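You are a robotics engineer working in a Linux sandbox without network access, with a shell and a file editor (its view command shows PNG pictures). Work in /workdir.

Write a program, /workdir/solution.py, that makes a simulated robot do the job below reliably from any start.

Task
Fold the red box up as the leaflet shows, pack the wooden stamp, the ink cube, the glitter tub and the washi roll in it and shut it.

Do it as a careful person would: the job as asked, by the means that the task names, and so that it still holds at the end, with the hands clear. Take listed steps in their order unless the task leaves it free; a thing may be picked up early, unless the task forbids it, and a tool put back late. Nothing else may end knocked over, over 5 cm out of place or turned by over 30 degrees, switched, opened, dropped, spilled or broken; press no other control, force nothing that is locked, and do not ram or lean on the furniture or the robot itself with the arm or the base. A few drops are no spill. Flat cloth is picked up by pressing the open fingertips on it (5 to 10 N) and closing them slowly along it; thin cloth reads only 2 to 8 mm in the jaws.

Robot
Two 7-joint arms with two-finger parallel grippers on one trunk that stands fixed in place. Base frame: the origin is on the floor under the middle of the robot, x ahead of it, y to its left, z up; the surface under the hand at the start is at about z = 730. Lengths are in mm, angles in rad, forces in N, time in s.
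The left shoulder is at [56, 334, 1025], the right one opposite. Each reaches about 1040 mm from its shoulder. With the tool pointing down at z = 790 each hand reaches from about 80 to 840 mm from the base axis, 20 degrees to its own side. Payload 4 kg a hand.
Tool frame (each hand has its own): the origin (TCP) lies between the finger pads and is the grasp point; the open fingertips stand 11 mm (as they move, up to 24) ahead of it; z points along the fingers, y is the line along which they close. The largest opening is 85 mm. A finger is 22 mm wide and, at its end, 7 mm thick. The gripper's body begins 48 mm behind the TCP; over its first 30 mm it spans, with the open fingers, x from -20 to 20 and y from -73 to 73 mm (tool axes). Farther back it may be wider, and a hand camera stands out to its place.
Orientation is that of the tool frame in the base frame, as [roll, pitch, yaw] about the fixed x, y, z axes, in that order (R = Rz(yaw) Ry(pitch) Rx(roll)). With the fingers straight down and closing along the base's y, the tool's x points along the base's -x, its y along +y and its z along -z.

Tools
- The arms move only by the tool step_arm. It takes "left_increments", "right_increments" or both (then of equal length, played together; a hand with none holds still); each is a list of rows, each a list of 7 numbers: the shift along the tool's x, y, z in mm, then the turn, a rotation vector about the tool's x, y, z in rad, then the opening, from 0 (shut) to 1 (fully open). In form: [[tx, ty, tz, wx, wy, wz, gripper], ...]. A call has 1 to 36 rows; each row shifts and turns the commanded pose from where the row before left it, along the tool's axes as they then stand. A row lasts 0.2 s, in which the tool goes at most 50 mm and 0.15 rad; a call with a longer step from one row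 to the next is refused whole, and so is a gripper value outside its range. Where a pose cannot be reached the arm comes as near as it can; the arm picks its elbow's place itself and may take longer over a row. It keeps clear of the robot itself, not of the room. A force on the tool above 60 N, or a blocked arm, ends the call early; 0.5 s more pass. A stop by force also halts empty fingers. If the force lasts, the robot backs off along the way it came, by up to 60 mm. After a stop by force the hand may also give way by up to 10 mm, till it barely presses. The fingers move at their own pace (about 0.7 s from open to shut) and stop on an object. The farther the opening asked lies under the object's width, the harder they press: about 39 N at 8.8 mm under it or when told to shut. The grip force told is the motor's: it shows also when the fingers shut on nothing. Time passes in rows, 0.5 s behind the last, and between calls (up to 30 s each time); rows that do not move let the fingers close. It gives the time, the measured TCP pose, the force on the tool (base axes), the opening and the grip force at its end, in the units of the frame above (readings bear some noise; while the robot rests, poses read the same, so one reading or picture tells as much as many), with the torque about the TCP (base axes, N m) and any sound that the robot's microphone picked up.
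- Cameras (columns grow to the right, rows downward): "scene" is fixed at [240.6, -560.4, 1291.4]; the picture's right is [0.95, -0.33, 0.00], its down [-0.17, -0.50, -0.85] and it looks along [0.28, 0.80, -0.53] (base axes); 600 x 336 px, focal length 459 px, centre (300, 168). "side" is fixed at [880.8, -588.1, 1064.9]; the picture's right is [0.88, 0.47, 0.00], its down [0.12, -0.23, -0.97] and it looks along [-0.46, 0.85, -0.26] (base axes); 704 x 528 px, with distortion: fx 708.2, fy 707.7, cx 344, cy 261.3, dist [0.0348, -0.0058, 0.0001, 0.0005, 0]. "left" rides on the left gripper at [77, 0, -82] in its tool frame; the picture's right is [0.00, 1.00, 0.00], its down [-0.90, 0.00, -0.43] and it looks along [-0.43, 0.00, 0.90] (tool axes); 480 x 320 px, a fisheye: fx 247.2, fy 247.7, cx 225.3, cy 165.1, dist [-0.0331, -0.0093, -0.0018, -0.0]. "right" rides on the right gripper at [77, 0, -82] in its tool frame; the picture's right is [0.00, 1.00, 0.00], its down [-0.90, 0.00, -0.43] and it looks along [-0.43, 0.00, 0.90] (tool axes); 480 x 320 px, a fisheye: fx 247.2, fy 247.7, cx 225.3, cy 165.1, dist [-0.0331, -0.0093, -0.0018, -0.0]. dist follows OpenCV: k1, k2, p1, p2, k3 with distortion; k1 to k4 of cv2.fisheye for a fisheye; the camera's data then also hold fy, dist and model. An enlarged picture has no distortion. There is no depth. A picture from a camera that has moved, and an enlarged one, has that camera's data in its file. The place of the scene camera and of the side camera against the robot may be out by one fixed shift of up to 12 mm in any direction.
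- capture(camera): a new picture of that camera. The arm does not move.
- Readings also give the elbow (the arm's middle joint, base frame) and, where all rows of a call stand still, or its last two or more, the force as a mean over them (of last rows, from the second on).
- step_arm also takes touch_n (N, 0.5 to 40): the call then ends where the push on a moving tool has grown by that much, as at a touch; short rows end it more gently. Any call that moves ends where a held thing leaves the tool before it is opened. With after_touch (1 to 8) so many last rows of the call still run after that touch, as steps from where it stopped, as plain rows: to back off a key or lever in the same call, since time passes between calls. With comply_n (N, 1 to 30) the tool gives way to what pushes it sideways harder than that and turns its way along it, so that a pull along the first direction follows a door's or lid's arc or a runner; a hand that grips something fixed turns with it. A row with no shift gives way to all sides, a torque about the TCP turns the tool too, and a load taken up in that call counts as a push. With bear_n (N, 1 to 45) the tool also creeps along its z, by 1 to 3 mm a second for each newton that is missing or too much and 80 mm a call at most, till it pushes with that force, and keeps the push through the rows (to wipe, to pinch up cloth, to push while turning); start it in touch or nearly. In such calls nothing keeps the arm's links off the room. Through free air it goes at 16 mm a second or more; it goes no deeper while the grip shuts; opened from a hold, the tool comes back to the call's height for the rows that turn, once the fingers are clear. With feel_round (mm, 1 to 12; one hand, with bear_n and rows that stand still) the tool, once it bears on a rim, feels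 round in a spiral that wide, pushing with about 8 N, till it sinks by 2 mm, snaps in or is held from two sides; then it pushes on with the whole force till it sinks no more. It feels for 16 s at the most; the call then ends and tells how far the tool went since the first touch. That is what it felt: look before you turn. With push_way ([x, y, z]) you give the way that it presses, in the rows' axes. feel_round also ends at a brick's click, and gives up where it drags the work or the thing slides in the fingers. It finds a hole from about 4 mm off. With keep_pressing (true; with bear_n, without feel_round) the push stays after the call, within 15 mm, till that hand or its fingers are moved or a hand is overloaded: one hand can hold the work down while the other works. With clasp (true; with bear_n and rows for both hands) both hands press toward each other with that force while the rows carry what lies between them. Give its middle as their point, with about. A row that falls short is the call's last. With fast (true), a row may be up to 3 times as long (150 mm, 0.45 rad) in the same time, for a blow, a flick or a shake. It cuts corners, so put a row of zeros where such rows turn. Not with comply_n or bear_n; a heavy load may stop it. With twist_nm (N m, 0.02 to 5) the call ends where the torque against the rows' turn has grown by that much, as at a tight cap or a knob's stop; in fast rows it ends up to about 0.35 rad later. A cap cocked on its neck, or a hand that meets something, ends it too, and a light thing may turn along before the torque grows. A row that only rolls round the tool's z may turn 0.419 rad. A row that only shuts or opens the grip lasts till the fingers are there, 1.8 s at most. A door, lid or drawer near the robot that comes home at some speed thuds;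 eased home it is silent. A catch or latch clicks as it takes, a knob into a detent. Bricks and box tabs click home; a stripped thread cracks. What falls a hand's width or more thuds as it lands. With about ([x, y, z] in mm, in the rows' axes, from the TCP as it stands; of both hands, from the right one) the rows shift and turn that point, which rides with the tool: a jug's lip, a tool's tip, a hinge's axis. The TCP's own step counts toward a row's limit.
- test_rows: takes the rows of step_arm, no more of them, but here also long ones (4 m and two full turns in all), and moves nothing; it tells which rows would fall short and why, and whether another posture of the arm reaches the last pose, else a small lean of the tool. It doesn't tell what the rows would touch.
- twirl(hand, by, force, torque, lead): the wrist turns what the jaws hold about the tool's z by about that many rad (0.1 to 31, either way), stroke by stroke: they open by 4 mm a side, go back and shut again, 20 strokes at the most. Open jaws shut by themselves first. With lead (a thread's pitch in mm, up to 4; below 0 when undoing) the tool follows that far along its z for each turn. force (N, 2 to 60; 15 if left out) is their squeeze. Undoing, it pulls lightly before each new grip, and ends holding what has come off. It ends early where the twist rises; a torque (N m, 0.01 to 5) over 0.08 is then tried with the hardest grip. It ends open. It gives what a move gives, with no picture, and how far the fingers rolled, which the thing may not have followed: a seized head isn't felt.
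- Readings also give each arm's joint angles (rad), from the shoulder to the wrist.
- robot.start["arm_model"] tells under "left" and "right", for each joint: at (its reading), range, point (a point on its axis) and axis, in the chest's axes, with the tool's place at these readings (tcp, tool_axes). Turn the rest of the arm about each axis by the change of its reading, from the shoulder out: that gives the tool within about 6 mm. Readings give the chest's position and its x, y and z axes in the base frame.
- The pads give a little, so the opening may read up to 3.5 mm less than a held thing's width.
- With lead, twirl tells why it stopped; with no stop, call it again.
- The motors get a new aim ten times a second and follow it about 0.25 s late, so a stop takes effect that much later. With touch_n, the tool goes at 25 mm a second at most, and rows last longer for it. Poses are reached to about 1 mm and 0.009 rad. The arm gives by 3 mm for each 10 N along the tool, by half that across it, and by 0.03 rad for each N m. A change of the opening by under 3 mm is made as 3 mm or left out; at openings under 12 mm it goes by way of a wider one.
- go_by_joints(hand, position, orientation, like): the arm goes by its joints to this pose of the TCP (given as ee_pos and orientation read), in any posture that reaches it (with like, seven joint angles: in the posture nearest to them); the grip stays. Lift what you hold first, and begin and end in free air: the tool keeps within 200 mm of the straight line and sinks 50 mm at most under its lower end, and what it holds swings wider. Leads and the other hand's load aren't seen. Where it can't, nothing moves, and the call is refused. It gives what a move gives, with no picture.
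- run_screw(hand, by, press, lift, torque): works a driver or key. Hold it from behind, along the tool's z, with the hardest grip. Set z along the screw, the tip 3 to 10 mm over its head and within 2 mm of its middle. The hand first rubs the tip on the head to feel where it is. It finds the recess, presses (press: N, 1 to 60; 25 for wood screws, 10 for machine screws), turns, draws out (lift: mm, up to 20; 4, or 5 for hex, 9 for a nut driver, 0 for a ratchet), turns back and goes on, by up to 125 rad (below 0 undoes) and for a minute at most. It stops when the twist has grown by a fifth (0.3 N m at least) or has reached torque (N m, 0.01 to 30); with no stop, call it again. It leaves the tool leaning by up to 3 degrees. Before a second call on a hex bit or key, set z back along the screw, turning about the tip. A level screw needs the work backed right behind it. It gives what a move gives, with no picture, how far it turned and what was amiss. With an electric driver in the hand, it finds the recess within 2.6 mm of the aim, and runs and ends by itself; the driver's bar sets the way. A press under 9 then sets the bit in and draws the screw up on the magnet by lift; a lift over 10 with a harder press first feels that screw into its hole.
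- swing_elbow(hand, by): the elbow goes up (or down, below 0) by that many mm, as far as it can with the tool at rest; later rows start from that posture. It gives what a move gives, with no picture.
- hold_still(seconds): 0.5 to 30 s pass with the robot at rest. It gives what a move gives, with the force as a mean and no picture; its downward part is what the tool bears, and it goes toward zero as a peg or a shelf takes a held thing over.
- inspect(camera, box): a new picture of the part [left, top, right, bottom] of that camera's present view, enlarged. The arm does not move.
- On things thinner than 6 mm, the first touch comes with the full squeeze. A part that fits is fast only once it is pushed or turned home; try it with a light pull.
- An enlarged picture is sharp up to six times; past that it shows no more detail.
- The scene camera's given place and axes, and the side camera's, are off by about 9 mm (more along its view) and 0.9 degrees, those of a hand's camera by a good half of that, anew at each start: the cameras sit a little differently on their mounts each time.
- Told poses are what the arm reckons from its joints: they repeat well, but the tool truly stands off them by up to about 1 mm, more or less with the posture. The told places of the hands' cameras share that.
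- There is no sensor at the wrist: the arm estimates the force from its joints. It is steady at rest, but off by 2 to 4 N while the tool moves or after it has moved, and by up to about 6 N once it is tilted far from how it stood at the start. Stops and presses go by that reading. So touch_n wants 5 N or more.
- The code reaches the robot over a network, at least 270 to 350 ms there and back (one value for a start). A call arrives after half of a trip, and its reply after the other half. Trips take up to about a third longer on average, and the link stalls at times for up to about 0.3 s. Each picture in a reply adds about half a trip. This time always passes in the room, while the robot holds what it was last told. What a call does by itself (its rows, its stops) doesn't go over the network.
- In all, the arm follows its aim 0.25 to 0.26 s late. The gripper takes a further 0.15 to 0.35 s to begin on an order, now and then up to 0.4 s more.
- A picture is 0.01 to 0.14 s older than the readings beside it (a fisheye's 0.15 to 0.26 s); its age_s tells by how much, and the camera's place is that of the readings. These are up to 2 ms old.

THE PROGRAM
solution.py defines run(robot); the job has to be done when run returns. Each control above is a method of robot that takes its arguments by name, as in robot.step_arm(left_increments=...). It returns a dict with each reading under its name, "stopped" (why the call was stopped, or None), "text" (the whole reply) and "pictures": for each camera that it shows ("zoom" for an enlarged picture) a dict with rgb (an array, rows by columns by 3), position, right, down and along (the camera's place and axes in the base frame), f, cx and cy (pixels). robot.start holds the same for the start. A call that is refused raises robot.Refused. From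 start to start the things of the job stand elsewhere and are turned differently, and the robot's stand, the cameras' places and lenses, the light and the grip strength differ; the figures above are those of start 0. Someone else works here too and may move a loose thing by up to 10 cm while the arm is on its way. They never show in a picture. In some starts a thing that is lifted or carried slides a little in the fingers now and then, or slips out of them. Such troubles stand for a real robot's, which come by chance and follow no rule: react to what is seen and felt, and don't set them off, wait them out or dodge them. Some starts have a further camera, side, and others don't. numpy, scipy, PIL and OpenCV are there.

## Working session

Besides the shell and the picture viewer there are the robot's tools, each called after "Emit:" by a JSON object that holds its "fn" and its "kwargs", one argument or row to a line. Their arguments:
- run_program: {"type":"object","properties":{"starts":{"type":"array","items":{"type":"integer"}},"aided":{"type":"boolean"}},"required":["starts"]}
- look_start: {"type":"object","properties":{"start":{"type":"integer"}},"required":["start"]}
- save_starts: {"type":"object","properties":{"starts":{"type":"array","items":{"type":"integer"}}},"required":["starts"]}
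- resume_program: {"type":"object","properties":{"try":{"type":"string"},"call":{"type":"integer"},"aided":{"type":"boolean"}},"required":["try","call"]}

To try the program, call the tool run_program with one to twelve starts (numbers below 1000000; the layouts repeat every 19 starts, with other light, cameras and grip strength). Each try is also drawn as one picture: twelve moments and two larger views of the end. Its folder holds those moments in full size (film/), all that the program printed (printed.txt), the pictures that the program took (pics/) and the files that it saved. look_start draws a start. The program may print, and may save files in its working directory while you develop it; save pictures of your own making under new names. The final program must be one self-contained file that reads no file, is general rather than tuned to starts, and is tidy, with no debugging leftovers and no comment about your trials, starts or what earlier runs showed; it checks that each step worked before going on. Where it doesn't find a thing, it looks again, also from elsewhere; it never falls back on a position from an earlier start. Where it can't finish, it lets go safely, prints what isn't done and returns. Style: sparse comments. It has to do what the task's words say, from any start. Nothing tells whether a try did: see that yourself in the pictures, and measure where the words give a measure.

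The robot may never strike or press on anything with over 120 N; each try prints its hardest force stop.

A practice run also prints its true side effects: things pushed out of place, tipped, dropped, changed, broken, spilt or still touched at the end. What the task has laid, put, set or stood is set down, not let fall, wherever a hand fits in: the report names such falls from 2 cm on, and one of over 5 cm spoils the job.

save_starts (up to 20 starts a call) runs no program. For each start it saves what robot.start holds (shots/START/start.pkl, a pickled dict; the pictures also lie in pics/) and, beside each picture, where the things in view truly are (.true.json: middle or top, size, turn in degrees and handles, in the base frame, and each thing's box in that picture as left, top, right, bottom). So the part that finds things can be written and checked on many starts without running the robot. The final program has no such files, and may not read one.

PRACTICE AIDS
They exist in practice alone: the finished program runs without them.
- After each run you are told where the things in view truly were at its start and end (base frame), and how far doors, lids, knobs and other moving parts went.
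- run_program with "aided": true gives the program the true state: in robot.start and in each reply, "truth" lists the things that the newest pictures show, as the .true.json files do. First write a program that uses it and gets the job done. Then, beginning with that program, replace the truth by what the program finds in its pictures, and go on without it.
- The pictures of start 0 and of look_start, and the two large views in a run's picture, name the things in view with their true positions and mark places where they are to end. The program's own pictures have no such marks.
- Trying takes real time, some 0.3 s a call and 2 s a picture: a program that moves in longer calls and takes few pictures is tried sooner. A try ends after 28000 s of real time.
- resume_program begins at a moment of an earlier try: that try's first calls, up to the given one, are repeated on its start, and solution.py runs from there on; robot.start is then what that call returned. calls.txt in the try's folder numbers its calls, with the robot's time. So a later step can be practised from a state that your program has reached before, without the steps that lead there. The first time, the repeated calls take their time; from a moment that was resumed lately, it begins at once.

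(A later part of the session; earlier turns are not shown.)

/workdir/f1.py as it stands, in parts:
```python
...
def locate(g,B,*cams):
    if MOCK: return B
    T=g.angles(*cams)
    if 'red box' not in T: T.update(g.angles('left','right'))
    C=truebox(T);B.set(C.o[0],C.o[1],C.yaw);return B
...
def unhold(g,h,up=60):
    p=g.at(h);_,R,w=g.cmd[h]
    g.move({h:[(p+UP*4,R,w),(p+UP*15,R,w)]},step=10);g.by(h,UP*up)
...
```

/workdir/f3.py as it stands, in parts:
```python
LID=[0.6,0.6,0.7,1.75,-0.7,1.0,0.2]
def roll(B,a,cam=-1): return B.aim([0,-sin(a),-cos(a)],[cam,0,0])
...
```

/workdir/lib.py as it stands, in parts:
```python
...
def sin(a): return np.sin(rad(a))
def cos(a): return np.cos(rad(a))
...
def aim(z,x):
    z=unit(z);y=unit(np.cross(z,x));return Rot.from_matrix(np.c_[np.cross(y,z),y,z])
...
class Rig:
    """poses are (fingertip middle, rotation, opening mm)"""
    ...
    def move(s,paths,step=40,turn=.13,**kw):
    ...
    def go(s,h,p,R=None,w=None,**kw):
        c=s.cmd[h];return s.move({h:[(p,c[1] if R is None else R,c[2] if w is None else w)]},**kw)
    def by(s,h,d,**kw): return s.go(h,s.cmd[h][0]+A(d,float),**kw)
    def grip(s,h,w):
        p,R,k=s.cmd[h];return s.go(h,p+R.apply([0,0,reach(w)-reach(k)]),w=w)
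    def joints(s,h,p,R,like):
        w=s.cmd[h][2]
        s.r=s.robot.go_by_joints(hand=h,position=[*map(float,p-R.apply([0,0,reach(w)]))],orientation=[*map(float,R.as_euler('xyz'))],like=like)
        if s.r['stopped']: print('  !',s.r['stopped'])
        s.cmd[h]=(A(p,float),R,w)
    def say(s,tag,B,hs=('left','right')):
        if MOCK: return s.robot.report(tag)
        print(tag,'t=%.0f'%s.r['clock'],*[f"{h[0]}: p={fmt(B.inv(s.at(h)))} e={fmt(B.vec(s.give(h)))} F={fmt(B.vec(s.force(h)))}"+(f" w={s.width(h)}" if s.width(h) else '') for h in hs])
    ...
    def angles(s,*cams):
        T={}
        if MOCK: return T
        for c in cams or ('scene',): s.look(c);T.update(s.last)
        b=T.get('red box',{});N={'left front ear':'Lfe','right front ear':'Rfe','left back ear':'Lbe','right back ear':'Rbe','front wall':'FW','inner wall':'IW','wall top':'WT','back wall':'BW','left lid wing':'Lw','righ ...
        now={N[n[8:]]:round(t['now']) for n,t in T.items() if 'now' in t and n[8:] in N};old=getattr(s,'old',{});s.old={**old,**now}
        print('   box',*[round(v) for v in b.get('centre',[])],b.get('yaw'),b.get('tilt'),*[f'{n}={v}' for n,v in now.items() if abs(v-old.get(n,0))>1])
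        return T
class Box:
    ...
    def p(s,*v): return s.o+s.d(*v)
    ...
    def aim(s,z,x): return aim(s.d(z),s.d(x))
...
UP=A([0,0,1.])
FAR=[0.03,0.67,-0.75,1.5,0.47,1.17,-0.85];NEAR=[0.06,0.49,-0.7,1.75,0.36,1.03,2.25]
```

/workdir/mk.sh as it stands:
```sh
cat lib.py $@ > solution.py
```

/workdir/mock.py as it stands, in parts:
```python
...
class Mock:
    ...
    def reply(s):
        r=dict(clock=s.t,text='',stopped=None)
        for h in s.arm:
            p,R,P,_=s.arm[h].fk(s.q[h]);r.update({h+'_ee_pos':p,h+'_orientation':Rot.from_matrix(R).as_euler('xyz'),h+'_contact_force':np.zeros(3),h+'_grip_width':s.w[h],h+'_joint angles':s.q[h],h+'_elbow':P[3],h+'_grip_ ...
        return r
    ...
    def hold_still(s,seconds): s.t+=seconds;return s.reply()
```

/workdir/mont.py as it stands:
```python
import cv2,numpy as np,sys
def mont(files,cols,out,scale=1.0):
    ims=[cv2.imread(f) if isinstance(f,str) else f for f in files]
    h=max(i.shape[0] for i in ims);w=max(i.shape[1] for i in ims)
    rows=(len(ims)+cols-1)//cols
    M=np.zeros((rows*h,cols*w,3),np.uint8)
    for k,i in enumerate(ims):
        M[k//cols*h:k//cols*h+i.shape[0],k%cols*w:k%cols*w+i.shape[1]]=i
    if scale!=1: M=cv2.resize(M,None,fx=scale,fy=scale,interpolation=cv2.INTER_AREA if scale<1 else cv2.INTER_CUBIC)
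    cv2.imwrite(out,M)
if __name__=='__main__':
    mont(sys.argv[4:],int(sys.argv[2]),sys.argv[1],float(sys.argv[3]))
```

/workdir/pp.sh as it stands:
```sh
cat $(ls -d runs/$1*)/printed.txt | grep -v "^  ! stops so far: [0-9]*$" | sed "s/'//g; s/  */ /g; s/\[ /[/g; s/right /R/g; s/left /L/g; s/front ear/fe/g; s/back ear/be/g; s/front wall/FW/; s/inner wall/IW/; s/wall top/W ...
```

Emit:
{"fn": "resume_program", "kwargs": {
  "try": "028_start2",
  "call": 40,
  "aided": true
}}

```text
start 2: the program ran to its end; ended at 520 s after 223 calls; force stops 0; side effects: none; picture: runs/029_start2/film.png
truly, at the start (base frame, mm): red box middle [473.0, 32.0, 732.0], turned 177.0 degrees; wooden stamp middle [677.0, -115.0, 740.0], turned 57.0 degrees; red box inside top [473.0, 30.0, 733.0], turned 177.0 degrees; ink cube middle [658.0, 8.0, 739.0], turned -166.0 degrees; glitter tub middle [653.0, 254.0, 741.0], turned 74.0 degrees; washi roll middle [725.0, 47.0, 740.0], turned 58.0 degrees; red box left lid wing middle [558.0, -162.0, 731.0], turned to 0.0 degrees (shut 90.0, open 0.0); red box lid middle [463.0, -154.0, 731.0], turned to 0.1 degrees (shut 90.0, open 0.0); red box lid flap middle [459.0, -240.0, 731.0], turned to -0.0 degrees (shut 90.0, open 0.0); red box back wall middle [468.0, -64.0, 732.0], turned to -0.1 degrees (shut 90.0, open 0.0); red box left back ear middle [573.0, -69.0, 732.0], turned to -0.0 degrees (shut 90.0, open 0.0); red box right lid wing middle [368.0, -153.0, 731.0], turned to 0.0 degrees (shut 90.0, open 0.0); red box inner wall middle [480.0, 182.0, 732.0], turned to 0.0 degrees (shut 90.0, open 0.0); red box wall top middle [479.0, 155.0, 732.0], turned to 0.0 degrees (shut 90.0, open 0.0);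 red box front wall middle [477.0, 127.0, 732.0], turned to -0.0 degrees (shut 90.0, open 0.0); red box right back ear middle [363.0, -58.0, 732.0], turned to -0.0 degrees (shut 90.0, open 0.0)
truly, at the end (base frame, mm): red box middle [480.0, 156.0, 731.0], turned -179.0 degrees; wooden stamp middle [677.0, -115.0, 740.0], turned 57.0 degrees; red box inside top [480.0, 154.0, 733.0], turned -179.0 degrees; ink cube middle [658.0, 8.0, 739.0], turned -166.0 degrees; glitter tub middle [653.0, 254.0, 741.0], turned 74.0 degrees; washi roll middle [725.0, 47.0, 740.0], turned 58.0 degrees; red box lid middle [482.0, 14.0, 821.0], turned to 13.9 degrees (shut 90.0, open 0.0); red box lid flap middle [482.0, -3.0, 883.0], turned to 103.4 degrees (shut 90.0, open 0.0); red box right lid wing middle [405.0, 27.0, 833.0], turned to 92.8 degrees (shut 90.0, open 0.0); red box left lid wing middle [557.0, 28.0, 833.0], turned to 93.2 degrees (shut 90.0, open 0.0); red box back wall middle [481.0, 67.0, 748.0], turned to 43.7 degrees (shut 90.0, open 0.0); red box right back ear middle [426.0, 86.0, 756.0], turned to 88.6 degrees (shut 90.0, open 0.0); red box left back ear middle [535.0, 88.0, 755.0], turned to 88.7 degrees (shut 90.0, open 0.0); red box right side middle [398.0, 155.0, 756.0], turned to 89.2 degrees (shut 90.0, open 0.0); red box left side middle [561.0, 157.0, 756.0], turned to 90.2 degrees (shut 90.0, open 0.0); red box wall top middle [479.0, 224.0, 780.0], turned to 89.8 degrees (shut 90.0, open 0.0)
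truly, parts that move: red box left lid wing turns from 90 (shut) to 0 (open) degrees: 0 at the start, 0 to 156.1 on the way, 93.2 at the end; red box lid turns from 90 (shut) to 0 (open) degrees: 0.1 at the start, 0 to 34.2 on the way, 13.9 at the end; red box lid flap turns from 90 (shut) to 0 (open) degrees: -0 at the start, -0 to 171.9 on the way, 103.4 at the end; red box back wall turns from 90 (shut) to 0 (open) degrees: -0.1 at the start, -0.3 to 91.4 on the way, 43.7 at the end; red box left back ear turns from 90 (shut) to 0 (open) degrees: -0 at the start, -12 to 150.7 on the way, 88.7 at the end; red box right lid wing turns from 90 (shut) to 0 (open) degrees: 0 at the start, 0 to 155.5 on the way, 92.8 at the end; red box inner wall turns from 90 (shut) to 0 (open) degrees: 0 at the start, 0 to 124.5 on the way, 89.3 at the end; red box wall top turns from 90 (shut) to 0 (open) degrees: 0 at the start, 0 to 90.4 on the way, 89.8 at the end
ox 470 -32 731 180.0 0 BW=66 lid=18
slide t=331 r: p=-1,81,32 e=-1,1,-0 F=-3,1,0
   box 470 -32 731 180.0 0 BW=88 lid=7
   box 470 -33 731 180.0 0 BW=39
   box 470 -33 731 180.0 0
tipped t=352 l: p=-0,164,15 e=-0,-1,-0 F=-0,0,2
   box 470 -46 771 180.0 34 BW=34
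hold t=356 l: p=0,165,5 e=0,0,21 F=9,-10,32
   box 470 -48 777 180.0 37 lid=3
   box 470 -48 777 180.0 37
   pre 11.6 14,-0,12 at 2.6 z 0.6
   at30 -0.6 -1,-1,-1
   box 472 -50 777 -180.0 37
   pre 9.6 13,0,12 at -0.4 z 0.6
   at30 8.8 11,2,-3
pry t=376 l: p=-3,151,5 e=-5,3,21 F=2,-5,28 r: p=93,199,30 e=2,0,-1 F=2,-1,3
   box 473 -50 777 -179.0 37 Rw=78
over t=382 l: p=-3,151,5 e=-5,3,21 F=2,-5,28 r: p=62,198,14 e=-1,-0,1 F=0,-2,5
   box 473 -50 777 -179.0 37 Rw=155
   box 473 -51 777 -179.0 37 Rw=93
   box 473 -51 777 -179.0 37
   pre 10.1 -18,0,-1 at 1.1 z 2.0
   at30 8.1 -15,1,-1
pry t=410 l: p=0,166,5 e=-4,3,21 F=3,-4,28 r: p=-93,215,32 e=-2,0,-0 F=-5,-0,-0
   box 473 -51 777 -180.0 37 Lw=83
over t=416 l: p=0,166,5 e=-4,3,21 F=2,-4,28 r: p=-63,215,14 e=-0,-0,2 F=-4,-1,4
   box 473 -51 777 -180.0 37 Lw=155
   box 473 -51 777 -180.0 37 Lw=93
   box 473 -51 777 -180.0 37
over t=442 l: p=-0,165,5 e=-4,3,21 F=3,-4,28 r: p=-1,231,7 e=-1,-2,1 F=-2,-1,4
   box 473 -51 777 -180.0 37 flap=171
   box 473 -51 777 -180.0 37 flap=103
   box 473 -36 731 -180.0 0
   box 473 -36 731 -180.0 0
brace t=478 l: p=0,-75,44 e=0,-0,-0 F=-0,0,1 r: p=-2,330,119 e=-1,-1,-1 F=-1,-2,-2
   box 473 -38 731 -180.0 0
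wall t=486 l: p=-0,-76,44 e=-0,-1,-0 F=0,-1,-0 r: p=-1,80,34 e=-1,0,-1 F=-1,1,-2
   box 473 -38 735 180.0 3 BW=87 lid=8
slid t=495 l: p=0,-75,43 e=0,-0,-1 F=1,0,-1 r: p=-1,48,141 e=-1,0,-1 F=-2,-2,-0
   box 473 -47 798 180.0 47 BW=81
lid50 t=499 l: p=-4,-95,35 e=-4,-20,-9 F=-3,-21,-9 r: p=-7,16,128 e=-7,11,11 F=-4,10,8
   box 461 147 731 -174.0 0 BW=45 IW=89
lid68 t=503 l: p=-4,-88,41 e=-4,-13,-3 F=0,2,0 r: p=-7,-5,104 e=-7,8,11 F=-2,-3,-0
   box 461 147 731 -174.0 0
lid78 t=506 l: p=-4,-89,42 e=-4,-14,-2 F=-0,0,1 r: p=-8,-10,89 e=-8,10,11 F=-1,-0,2
   box 461 166 731 -174.0 0 BW=38 lid=10
lid92 t=509 l: p=-4,-89,42 e=-4,-14,-2 F=-0,-0,1 r: p=-8,-14,67 e=-8,10,12 F=-1,1,2
   box 472 188 745 -178.0 11 lid=16 BW=36
press t=511 l: p=-4,-90,43 e=-4,-15,-1 F=-0,-4,2 r: p=-9,-24,55 e=-9,11,11 F=-2,4,1
   box 479 201 756 -179.0 20 lid=22
lift t=514 l: p=-4,-88,44 e=-4,-13,0 F=-1,-1,4 r: p=-7,-26,84 e=-7,9,10 F=-1,-2,-3
   box 480 187 757 -179.0 21 lid=34
   box 480 156 731 -179.0 0 BW=44 lid=14
   box 480 156 731 -179.0 0
```

```bash
cd /workdir && sh pp.sh 029 200 | head -74 | cut -c1-140
```

```text
 box 465 -34 731 179.0 0 Rs=84 Ls=83
ear25 t=111 r: p=85,108,15 e=-0,-1,1 F=-0,-2,-1
 box 465 -34 731 179.0 0 Rbe=14 Rs=88
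ear70 t=114 r: p=55,97,14 e=-1,-0,-0 F=-1,-0,0
 box 465 -34 731 179.0 0 Rbe=64 Rs=90
ear153 t=117 r: p=52,42,14 e=-1,-0,0 F=-3,-0,-1
 box 465 -34 731 179.0 0 Rbe=150 Rs=81
 box 465 -34 731 179.0 0 Rbe=89
ear25 t=136 r: p=-86,110,15 e=-1,1,1 F=-2,-2,0
 box 465 -35 731 179.0 0 Lbe=13 Ls=88
ear70 t=139 r: p=-56,98,15 e=-0,1,1 F=-2,-1,-1
 box 465 -35 731 179.0 0 Lbe=63 Ls=90
ear153 t=141 r: p=-53,42,14 e=-0,-0,0 F=-1,-1,-0
 box 465 -35 731 179.0 0 Lbe=151 Ls=79
 box 465 -35 731 179.0 0 Lbe=90
 box 465 -35 732 179.0 0
 box 465 -35 731 179.0 0
ear25 t=168 l: p=87,-110,15 e=1,-1,1 F=1,0,1
 box 466 -34 731 179.0 0 Rfe=12 Rs=88
ear70 t=170 l: p=58,-97,15 e=2,-0,1 F=1,-1,0
 box 466 -34 731 179.0 0 Rfe=62
ear150 t=173 l: p=53,-44,15 e=1,0,1 F=-1,-2,0
 box 466 -34 731 179.0 0 Rfe=149 Rs=81
 box 466 -34 731 180.0 0 Rfe=89
ear25 t=192 l: p=-85,-111,15 e=1,-1,1 F=-2,0,0
 box 466 -34 731 180.0 0 Lfe=15 Ls=88
ear70 t=194 l: p=-55,-97,15 e=1,-0,1 F=-2,-1,0
 box 466 -34 731 180.0 0 Lfe=64 Ls=90
ear150 t=197 l: p=-51,-44,15 e=1,0,1 F=0,-1,0
 box 466 -34 731 180.0 0 Lfe=145 Ls=82
 box 467 -34 731 180.0 0 Ls=80 Lfe=86
 box 467 -34 732 180.0 0
 pre 7.1 -1,-10,6 at -1.9 z 1.3
 at30 8.8 -1,-12,-1
pry t=232 l: p=-0,-100,32 e=-0,-1,1 F=-1,-3,3 r: p=-2,41,4 e=-2,2,17 F=5,6,35
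 box 468 -33 731 180.0 0 IW=124 FW=2 WT=16
 box 468 -32 731 -180.0 0 IW=69 WT=6
 box 468 -32 731 -180.0 0
in t=249 l: p=-45,-115,17 e=-0,-1,-0 F=1,-3,2 w=32.3 r: p=-2,40,4 e=-4,-0,17 F=3,3,33
 box 469 -31 731 -180.0 0 IW=123 WT=13 FW=5
up t=256 l: p=-45,-59,36 e=-0,5,16 F=6,0,28 w=29.7 r: p=-2,40,4 e=-4,-0,17 F=3,3,33
 box 469 -31 731 -180.0 0 Lfe=90 WT=19 IW=112 FW=89 Ls=83 Rs=83
pinch t=260 l: p=-45,-63,28 e=0,4,8 F=1,3,13 w=21.6 r: p=-2,40,4 e=-4,-0,17 F=3,3,33
 box 469 -31 731 -180.0 0 WT=35 IW=119 Ls=86 Rs=86
above t=265 l: p=-45,-68,21 e=0,0,1 F=-0,0,5 w=9.2 r: p=60,-68,63 e=-0,-0,1 F=-1,-3,1
 ! heard: click, click | stopped in row 7 (Lhand): the held thing Lthe tool; the commanded pose is now the measured one
press t=276 l: p=-45,-69,9 e=-0,-1,0 F=1,-0,2 w=9.2 r: p=58,-68,51 e=-2,-2,15 F=3,4,31
 box 468 -31 732 180.0 0 IW=95 WT=86 Rs=89 Ls=89
shut t=278 l: p=-46,-69,9 e=-1,-1,-0 F=-1,-2,0 w=9.7 r: p=58,-68,51 e=-2,-2,15 F=2,3,30
 box 469 -32 732 180.0 0 WT=89 IW=90
 box 469 -32 732 180.0 0
hold t=307 l: p=-0,5,4 e=-0,-0,19 F=7,-10,38 r: p=1,304,151 e=1,-1,1 F=-1,-1,-1
 box 469 -32 731 180.0 0
 pre 8.3 -2,12,4 at -0.7 z 0.7
 at30 10.2 -1,15,-1
pry t=316 l: p=-1,5,4 e=-1,0,19 F=6,-10,38 r: p=-2,279,33 e=-2,7,4 F=-1,10,9
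 box 469 -32 731 180.0 0 flap=57
 box 469 -32 731 180.0 0 flap=27
up t=324 l: p=-1,6,4 e=-1,1,19 F=6,-9,37 r: p=-0,206,152 e=-0,-0,0 F=-1,-0,-2
 box 469 -32 731 180.0 0 flap=38
slide t=326 r: p=-1,150,80 e=-1,-0,-0 F=-2,-0,2
 box 470 -32 731 180.0 0 lid=21 BW=51 flap=27
slide t=329 r: p=-0,110,39 e=-0,0,-1 F=-1,-1,0
 box 470 -32 731 180.0 0 BW=66 lid=18
slide t=331 r: p=-1,81,32 e=-1,1,-0 F=-3,1,0
 box 470 -32 731 180.0 0 BW=88 lid=7
 box 470 -33 731 180.0 0 BW=39
 box 470 -33 731 180.0 0
tipped t=352 l: p=-0,164,15 e=-0,-1,-0 F=-0,0,2
 box 470 -46 771 180.0 34 BW=34
hold t=356 l: p=0,165,5 e=0,0,21 F=9,-10,32
 box 470 -48 777 180.0 37 lid=3
 box 470 -48 777 180.0 37
 pre 11.6 14,-0,12 at 2.6 z 0.6
```

View /workdir/runs/029_start2/film.png

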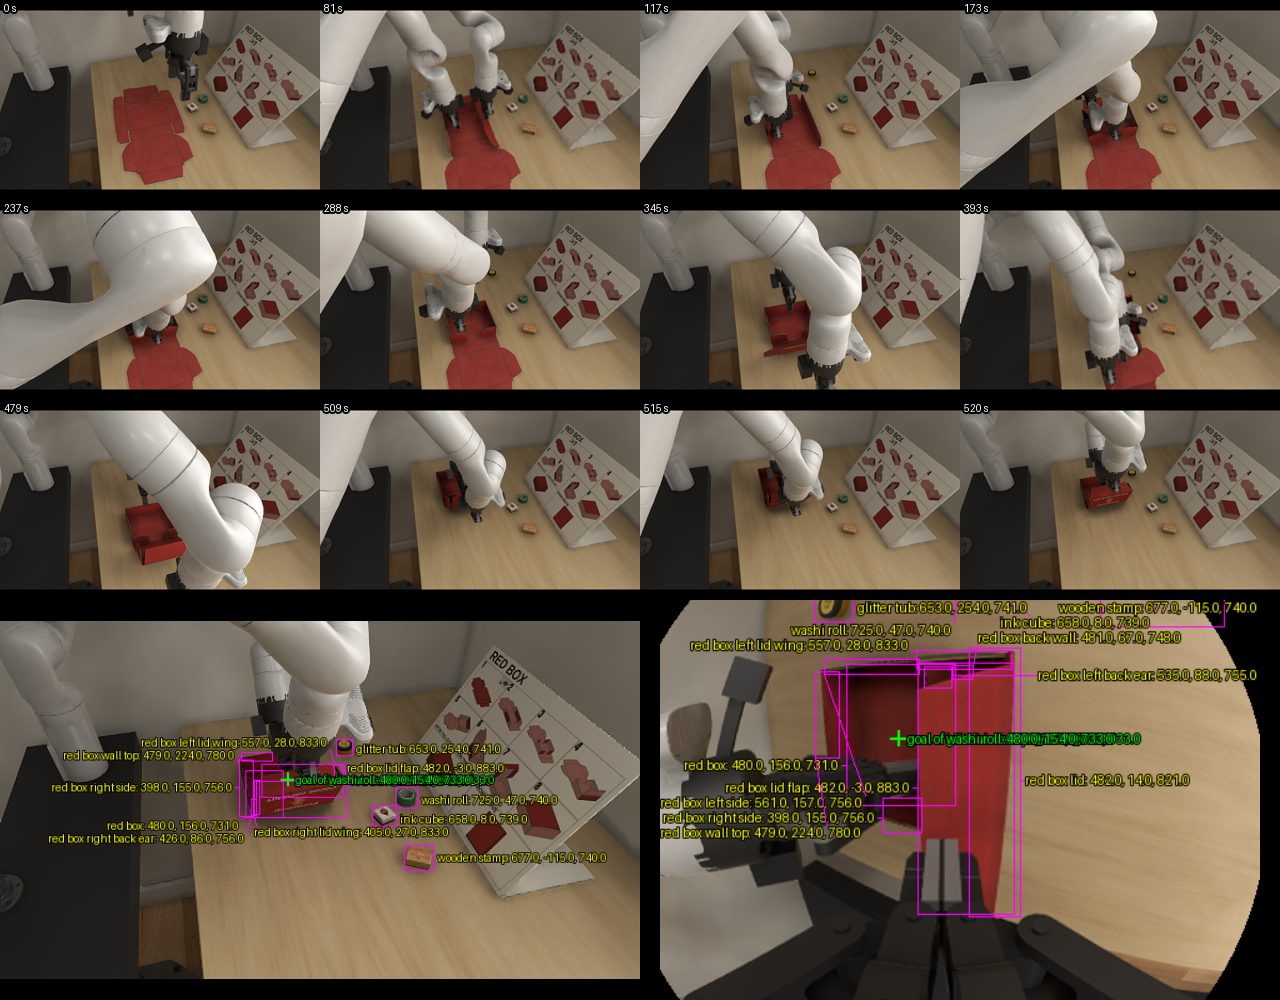

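```bash
cd /workdir && grep -E ' (46[0-9]|47[0-9])\.[0-9] s' runs/029_start2/calls.txt | tr '\n' ';'; cat > f4.py <<'EOF'
BRACE=[0.3,0.7,0.0,1.7,-0.3,0.9,-1.6]
def across(B,lean): return B.aim([0,sin(lean),-cos(lean)],[0,-1,0])
def shut_lid(g,B):
    w,h=B.K,B.F;RH=across(B,8);RL=roll(B,35)
    g.go(h,B.p(0,-20,150),roll(B,0));g.joints(h,B.p(0,-78,150),RH,BRACE);locate(g,B,'scene',h)
    g.go(h,B.p(0,-77.5,57),w=50);g.go(h,B.p(0,-77.5,38),step=5);g.say('brace',B);g.angles()
    g.move({w:[(B.p(0,310,15),RL,0)]})
    g.move({w:[(B.p(0,*v),RL,0) for v in ((200,20),(135,15),(110,25),(80,35))]},step=12);g.say('wall',B);g.angles('scene',h)
    g.r=g.robot.hold_still(seconds=5)
    def at(a,r=85): return B.p(0,71.5-r*sin(a)+9*cos(a),49.3+r*cos(a)+6*sin(a)),RL,0
    g.move({w:[at(10,30),at(20)]},step=12);g.say('slid',B);g.angles('scene',h)
    for a0,a1 in ((20,50),(50,68),(68,78),(78,90),(90,96)):
        g.move({w:[at(a) for a in np.linspace(a0,a1,5)[1:]]},step=6);g.say('lid%d'%a1,B);g.angles('scene',h)
EOF
cat > e.py <<'EOF'
def run(robot):
    g=Rig(robot);B=Box(473,-36,180);Box.away=True
    shut_lid(g,B);w,h='left','right'
    g.by(h,UP*25,step=5);g.say('lift',B);g.angles('scene',w)
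    g.by(h,UP*100);g.angles('scene',w);unhold(g,w);g.angles('scene',w)
EOF
cat > t.py <<'EOF'
from mock import *
for f in ('lib','f1','f2','f3','f4','e'): exec(open(f+'.py').read())
r=Mock();g=Rig(r);B=Box(473,-36,180)
g.grip('left',0);g.grip('right',0)
g.joints('right',B.p(0,330,120),roll(B,12),LID);g.joints('left',B.p(0,75,105),roll(B,-30),FAR);g.say('j',B)
r.start.update(r.reply())
run(r)
EOF
python3 t.py | cut -c1-190; sh mk.sh f1.py f2.py f3.py f4.py e.py
```

```text
220 460.1 s step_arm;221 461.1 s step_arm;222 465.8 s step_arm;223 466.1 s capture;224 466.6 s capture;225 468.5 s step_arm;226 474.2 s go_by_joints;227 474.5 s capture;228 475.1 s capture;229 476.8 s step_arm;230 478.2 s step_arm;231 478.5 s capture;  [j] hand (193, 'llink3', 'rlink3') arms 362 y -485..424 xmax 596 zlow 127 lim 0.21 |q6| 0.52 q4 1.35 err 0.0 ([0.1, 0.89, -0.85, 1.63, 0.41, 0.52, -0.94], [384, 305, 1292]) ([0.21, 0.56, 0
  [brace] hand (202, 'llink3', 'rlink3') arms 268 y -485..348 xmax 575 zlow 80 lim 0.67 |q6| 0.63 q4 1.36 err 0.0 ([0.55, 0.73, 0.04, 1.73, -0.25, 0.63, -1.9], [301, 187, 1339]) ([0.21, 0.56
  [wall] hand (110, 'lblock', 'rlink3') arms 294 y -587..242 xmax 575 zlow 33 lim 0.54 |q6| 0.63 q4 1.73 err 0.0 ([0.55, 0.73, 0.04, 1.73, -0.25, 0.63, -1.9], [301, 187, 1339]) ([0.23, 0.77,
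  [slid] hand (78, 'lblock', 'rfinger') arms 276 y -356..242 xmax 575 zlow 64 lim 0.55 |q6| 0.63 q4 1.73 err 0.0 ([0.55, 0.73, 0.04, 1.73, -0.25, 0.63, -1.9], [301, 187, 1339]) ([0.35, 0.57,
  [lid50] hand (48, 'lblock', 'rlink3') arms 235 y -323..242 xmax 575 zlow 80 lim 0.60 |q6| 0.63 q4 1.73 err 0.0 ([0.55, 0.73, 0.04, 1.73, -0.25, 0.63, -1.9], [301, 187, 1339]) ([0.41, 0.62,
  [lid68] hand (29, 'rlink3', 'lblock') arms 219 y -291..242 xmax 575 zlow 80 lim 0.61 |q6| 0.63 q4 1.73 err 0.0 ([0.55, 0.73, 0.04, 1.73, -0.25, 0.63, -1.9], [301, 187, 1339]) ([0.42, 0.67,
  [lid78] hand (21, 'lblock', 'rlink3') arms 213 y -281..242 xmax 575 zlow 80 lim 0.61 |q6| 0.63 q4 1.73 err 0.0 ([0.55, 0.73, 0.04, 1.73, -0.25, 0.63, -1.9], [301, 187, 1339]) ([0.43, 0.7, 
  [lid90] hand (15, 'lblock', 'rlink3') arms 210 y -277..242 xmax 575 zlow 73 lim 0.60 |q6| 0.63 q4 1.73 err 0.0 ([0.55, 0.73, 0.04, 1.73, -0.25, 0.63, -1.9], [301, 187, 1339]) ([0.42, 0.74,
  [lid96] hand (15, 'lblock', 'rlink3') arms 210 y -274..242 xmax 575 zlow 64 lim 0.60 |q6| 0.63 q4 1.73 err 0.0 ([0.55, 0.73, 0.04, 1.73, -0.25, 0.63, -1.9], [301, 187, 1339]) ([0.41, 0.76,
  [lift] hand (15, 'lblock', 'rlink3') arms 209 y -275..242 xmax 575 zlow 68 lim 0.60 |q6| 0.63 q4 1.73 err 0.0 ([0.55, 0.73, 0.04, 1.73, -0.25, 0.63, -1.9], [301, 187, 1339]) ([0.43, 0.71, 
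```

Emit:
{"fn": "resume_program", "kwargs": {
  "try": "029_start2",
  "call": 224,
  "aided": true
}}

```text
start 2: the program ran to its end; ended at 517 s after 41 calls; force stops 0; side effects: none; picture: runs/030_start2/film.png
truly, at the start (base frame, mm): red box middle [473.0, 32.0, 732.0], turned 177.0 degrees; wooden stamp middle [677.0, -115.0, 740.0], turned 57.0 degrees; red box inside top [473.0, 30.0, 733.0], turned 177.0 degrees; ink cube middle [658.0, 8.0, 739.0], turned -166.0 degrees; glitter tub middle [653.0, 254.0, 741.0], turned 74.0 degrees; washi roll middle [725.0, 47.0, 740.0], turned 58.0 degrees; red box left lid wing middle [558.0, -162.0, 731.0], turned to 0.0 degrees (shut 90.0, open 0.0); red box lid middle [463.0, -154.0, 731.0], turned to 0.1 degrees (shut 90.0, open 0.0); red box lid flap middle [459.0, -240.0, 731.0], turned to -0.0 degrees (shut 90.0, open 0.0); red box back wall middle [468.0, -64.0, 732.0], turned to -0.1 degrees (shut 90.0, open 0.0); red box left back ear middle [573.0, -69.0, 732.0], turned to -0.0 degrees (shut 90.0, open 0.0); red box right lid wing middle [368.0, -153.0, 731.0], turned to 0.0 degrees (shut 90.0, open 0.0); red box inner wall middle [480.0, 182.0, 732.0], turned to 0.0 degrees (shut 90.0, open 0.0); red box wall top middle [479.0, 155.0, 732.0], turned to 0.0 degrees (shut 90.0, open 0.0); red box front wall middle [477.0, 127.0, 732.0], turned to -0.0 degrees (shut 90.0, open 0.0); red box right back ear middle [363.0, -58.0, 732.0], turned to -0.0 degrees (shut 90.0, open 0.0)
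truly, at the end (base frame, mm): red box middle [479.0, -29.0, 731.0], turned -179.0 degrees; wooden stamp middle [677.0, -115.0, 740.0], turned 57.0 degrees; red box inside top [479.0, -31.0, 733.0], turned -179.0 degrees; ink cube middle [658.0, 8.0, 739.0], turned -166.0 degrees; glitter tub middle [653.0, 254.0, 741.0], turned 74.0 degrees; washi roll middle [725.0, 47.0, 740.0], turned 58.0 degrees; red box wall top middle [478.0, 39.0, 780.0], turned to 87.8 degrees (shut 90.0, open 0.0); red box lid flap middle [481.0, -131.0, 905.0], turned to -0.6 degrees (shut 90.0, open 0.0); red box front wall middle [478.0, 42.0, 756.0], turned to 89.4 degrees (shut 90.0, open 0.0); red box inner wall middle [478.0, 35.0, 756.0], turned to 91.3 degrees (shut 90.0, open 0.0); red box left front ear middle [530.0, 40.0, 756.0], turned to 89.6 degrees (shut 90.0, open 0.0); red box right front ear middle [425.0, 38.0, 756.0], turned to 89.6 degrees (shut 90.0, open 0.0); red box lid middle [481.0, -138.0, 819.0], turned to 68.7 degrees (shut 90.0, open 0.0); red box right lid wing middle [404.0, -121.0, 821.0], turned to 92.9 degrees (shut 90.0, open 0.0); red box left lid wing middle [556.0, -119.0, 821.0], turned to 93.9 degrees (shut 90.0, open 0.0); red box left side middle [561.0, -28.0, 756.0], turned to 89.1 degrees (shut 90.0, open 0.0)
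truly, parts that move: red box left lid wing turns from 90 (shut) to 0 (open) degrees: 0 at the start, 0 to 157.1 on the way, 93.9 at the end; red box lid turns from 90 (shut) to 0 (open) degrees: 0.1 at the start, -0 to 118.2 on the way, 68.7 at the end; red box lid flap turns from 90 (shut) to 0 (open) degrees: -0 at the start, -15.6 to 56.1 on the way, -0.6 at the end; red box back wall turns from 90 (shut) to 0 (open) degrees: -0.1 at the start, -0.3 to 52.6 on the way, 52.6 at the end; red box left back ear turns from 90 (shut) to 0 (open) degrees: -0 at the start, -1 to 150.7 on the way, 132.1 at the end; red box right lid wing turns from 90 (shut) to 0 (open) degrees: 0 at the start, 0 to 155.6 on the way, 92.9 at the end; red box inner wall turns from 90 (shut) to 0 (open) degrees: 0 at the start, 0 to 124.5 on the way, 91.3 at the end; red box wall top turns from 90 (shut) to 0 (open) degrees: 0 at the start, 0 to 90.4 on the way, 87.8 at the end
   box 474 -37 731 -180.0 0 WT=89 flap=12 FW=89 IW=90 Rfe=90 Lfe=90 Rs=89 Ls=89 lid=46 Rw=93
brace t=474 l: p=-0,-76,50 e=-0,2,12 F=3,-3,22 w=52.8 r: p=-0,330,119 e=0,-0,0 F=-2,-2,-0
   box 474 -37 731 -180.0 0 Lbe=89 Rbe=89
wall t=482 l: p=-3,-83,50 e=-3,-5,12 F=1,-11,24 w=53.2 r: p=-5,94,43 e=-5,14,8 F=-1,20,16
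   box 478 -28 731 -179.0 0 BW=48 lid=74 Rbe=130 Lbe=129 Rw=95
slid t=491 l: p=-3,-81,50 e=-3,-4,12 F=1,-9,24 w=53.2 r: p=-0,51,132 e=-0,0,0 F=-2,-2,-2
   box 479 -29 731 -179.0 0 lid=72 Rw=93 Lw=94
lid50 t=495 l: p=-3,-81,50 e=-3,-4,12 F=1,-9,24 w=53.2 r: p=-0,12,109 e=-0,0,1 F=-3,-1,1
   box 479 -29 731 -179.0 0 lid=88 Rw=110 Lw=111 BW=53
lid68 t=498 l: p=-3,-81,50 e=-3,-4,12 F=1,-9,24 w=53.2 r: p=-1,-4,87 e=-1,0,1 F=-1,-1,0
   box 479 -29 731 -179.0 0 lid=104 Rw=107 Lw=108 Rbe=166
lid78 t=500 l: p=-3,-81,50 e=-3,-4,12 F=1,-9,24 w=53.2 r: p=-1,-10,75 e=-1,-0,2 F=-1,-2,3
   box 479 -29 731 -179.0 0 lid=111 Rw=103 Lw=103
lid90 t=503 l: p=-3,-81,50 e=-3,-4,12 F=1,-9,23 w=53.2 r: p=-0,-13,63 e=-0,1,7 F=1,1,14
   box 479 -29 731 -179.0 0 flap=-11 lid=118 Rw=122 Lw=122
lid96 t=506 l: p=-3,-81,50 e=-3,-4,12 F=1,-9,23 w=53.2 r: p=-1,-13,60 e=-1,1,14 F=4,4,25
   box 479 -29 731 -179.0 0 flap=-16 Rw=130 Lw=130
lift t=509 l: p=-3,-81,50 e=-3,-3,12 F=1,-9,24 w=53.2 r: p=-1,-14,72 e=-1,0,0 F=-2,-3,-2
   box 479 -29 731 -179.0 0 flap=-3 lid=115 Rw=106 Lw=106
   box 479 -29 731 -179.0 0 flap=-1 lid=69 Rw=93
  ! stopped in row 4 (left hand): the held thing left the tool; the commanded pose is now the measured one
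   box 479 -29 731 -179.0 0 FW=89 Lw=94
```

View /workdir/runs/030_start2/film.png

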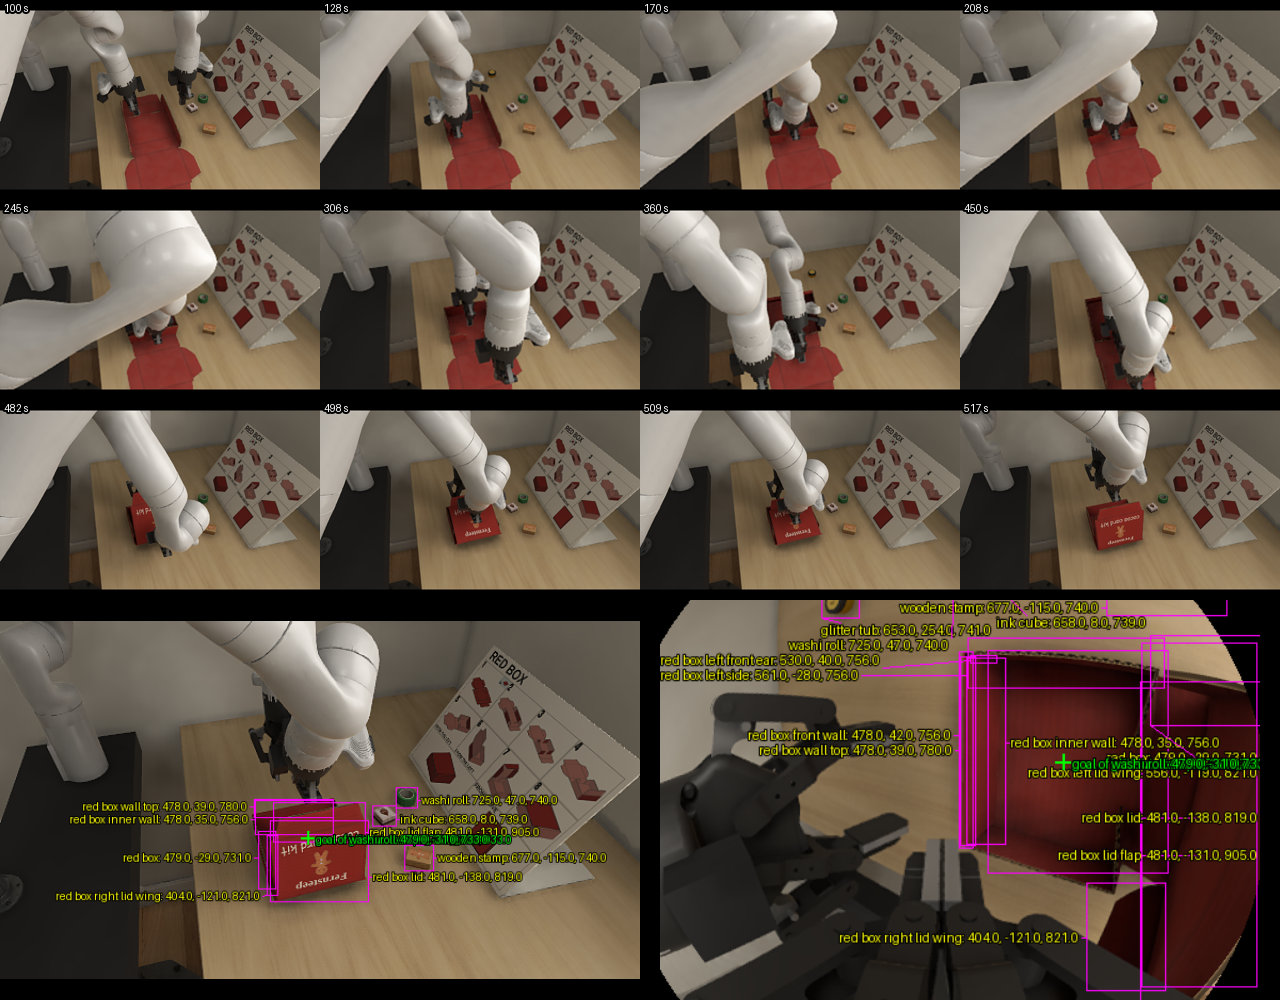

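```bash
cd /workdir && diff <(head -224 runs/029_start2/calls.txt) <(head -224 runs/030_start2/calls.txt) | head -20; ls runs/030_start2 runs/030_start2/film; ls runs/030_start2/pics | head -20; sed -n '41p;100p;150p;200p;224p' runs/030_start2/calls.txt;  sed -n '41p;100p;150p;200p;224p' runs/029_start2/calls.txt
```

```text
141,148c141,148
< 141 305.0 s step_arm
< 142 306.6 s step_arm
< 143 306.9 s capture
< 144 309.7 s step_arm
< 145 311.7 s step_arm
< 146 313.7 s step_arm
< 147 315.8 s step_arm
< 148 316.1 s capture
---
> 141 305.7 s step_arm
> 142 307.4 s step_arm
> 143 307.7 s capture
> 144 310.4 s step_arm
> 145 312.4 s step_arm
> 146 314.5 s step_arm
> 147 316.5 s step_arm
> 148 316.8 s capture
151,224c151,224
< 151 321.0 s step_arm
runs/030_start2:
calls.txt
film
film.png
pics
printed.txt
solution.py

runs/030_start2/film:
00_100s.png
01_128s.png
02_170s.png
03_208s.png
04_245s.png
05_306s.png
06_360s.png
07_450s.png
08_482s.png
09_498s.png
10_509s.png
11_517s.png
265_left.json
265_left.png
268_scene.json
268_scene.png
269_left.json
269_left.png
272_scene.json
272_scene.png
275_scene.json
275_scene.png
276_left.json
276_left.png
279_scene.json
279_scene.png
280_left.json
280_left.png
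282_scene.json
282_scene.png
283_left.json
283_left.png
41 102.4 s step_arm
100 221.0 s step_arm
150 318.8 s capture
200 405.0 s step_arm
224 463.5 s capture
41 102.4 s step_arm
100 221.0 s step_arm
150 318.8 s capture
200 405.2 s step_arm
224 466.6 s capture
```

```bash
cd /workdir && python3 - <<'EOF'
a=[l.split() for l in open('runs/029_start2/calls.txt')];b=[l.split() for l in open('runs/030_start2/calls.txt')]
for i in range(1,224):
    da=float(a[i][1])-float(a[i-1][1]);db=float(b[i][1])-float(b[i-1][1])
    if abs(da-db)>.25: print(a[i],round(da,1),round(db,1))
EOF
python3 mont.py v/m.png 2 1 runs/030_start2/film/05_306s.png runs/030_start2/film/06_360s.png runs/029_start2/film/06_345s.png runs/030_start2/film/07_450s.png
```

```text
['141', '305.0', 's', 'step_arm'] 1.8 2.5
['149', '318.4', 's', 'step_arm'] 2.3 1.6
['152', '323.6', 's', 'step_arm'] 2.6 3.4
['166', '343.2', 's', 'step_arm'] 2.1 2.7
['170', '352.2', 's', 'step_arm'] 6.9 6.2
['196', '400.3', 's', 'step_arm'] 3.5 2.9
['208', '431.1', 's', 'step_arm'] 3.8 3.1
['210', '434.4', 's', 'step_arm'] 2.9 2.3
['213', '437.4', 's', 'step_arm'] 2.2 1.5
['220', '460.1', 's', 'step_arm'] 2.6 1.8
```

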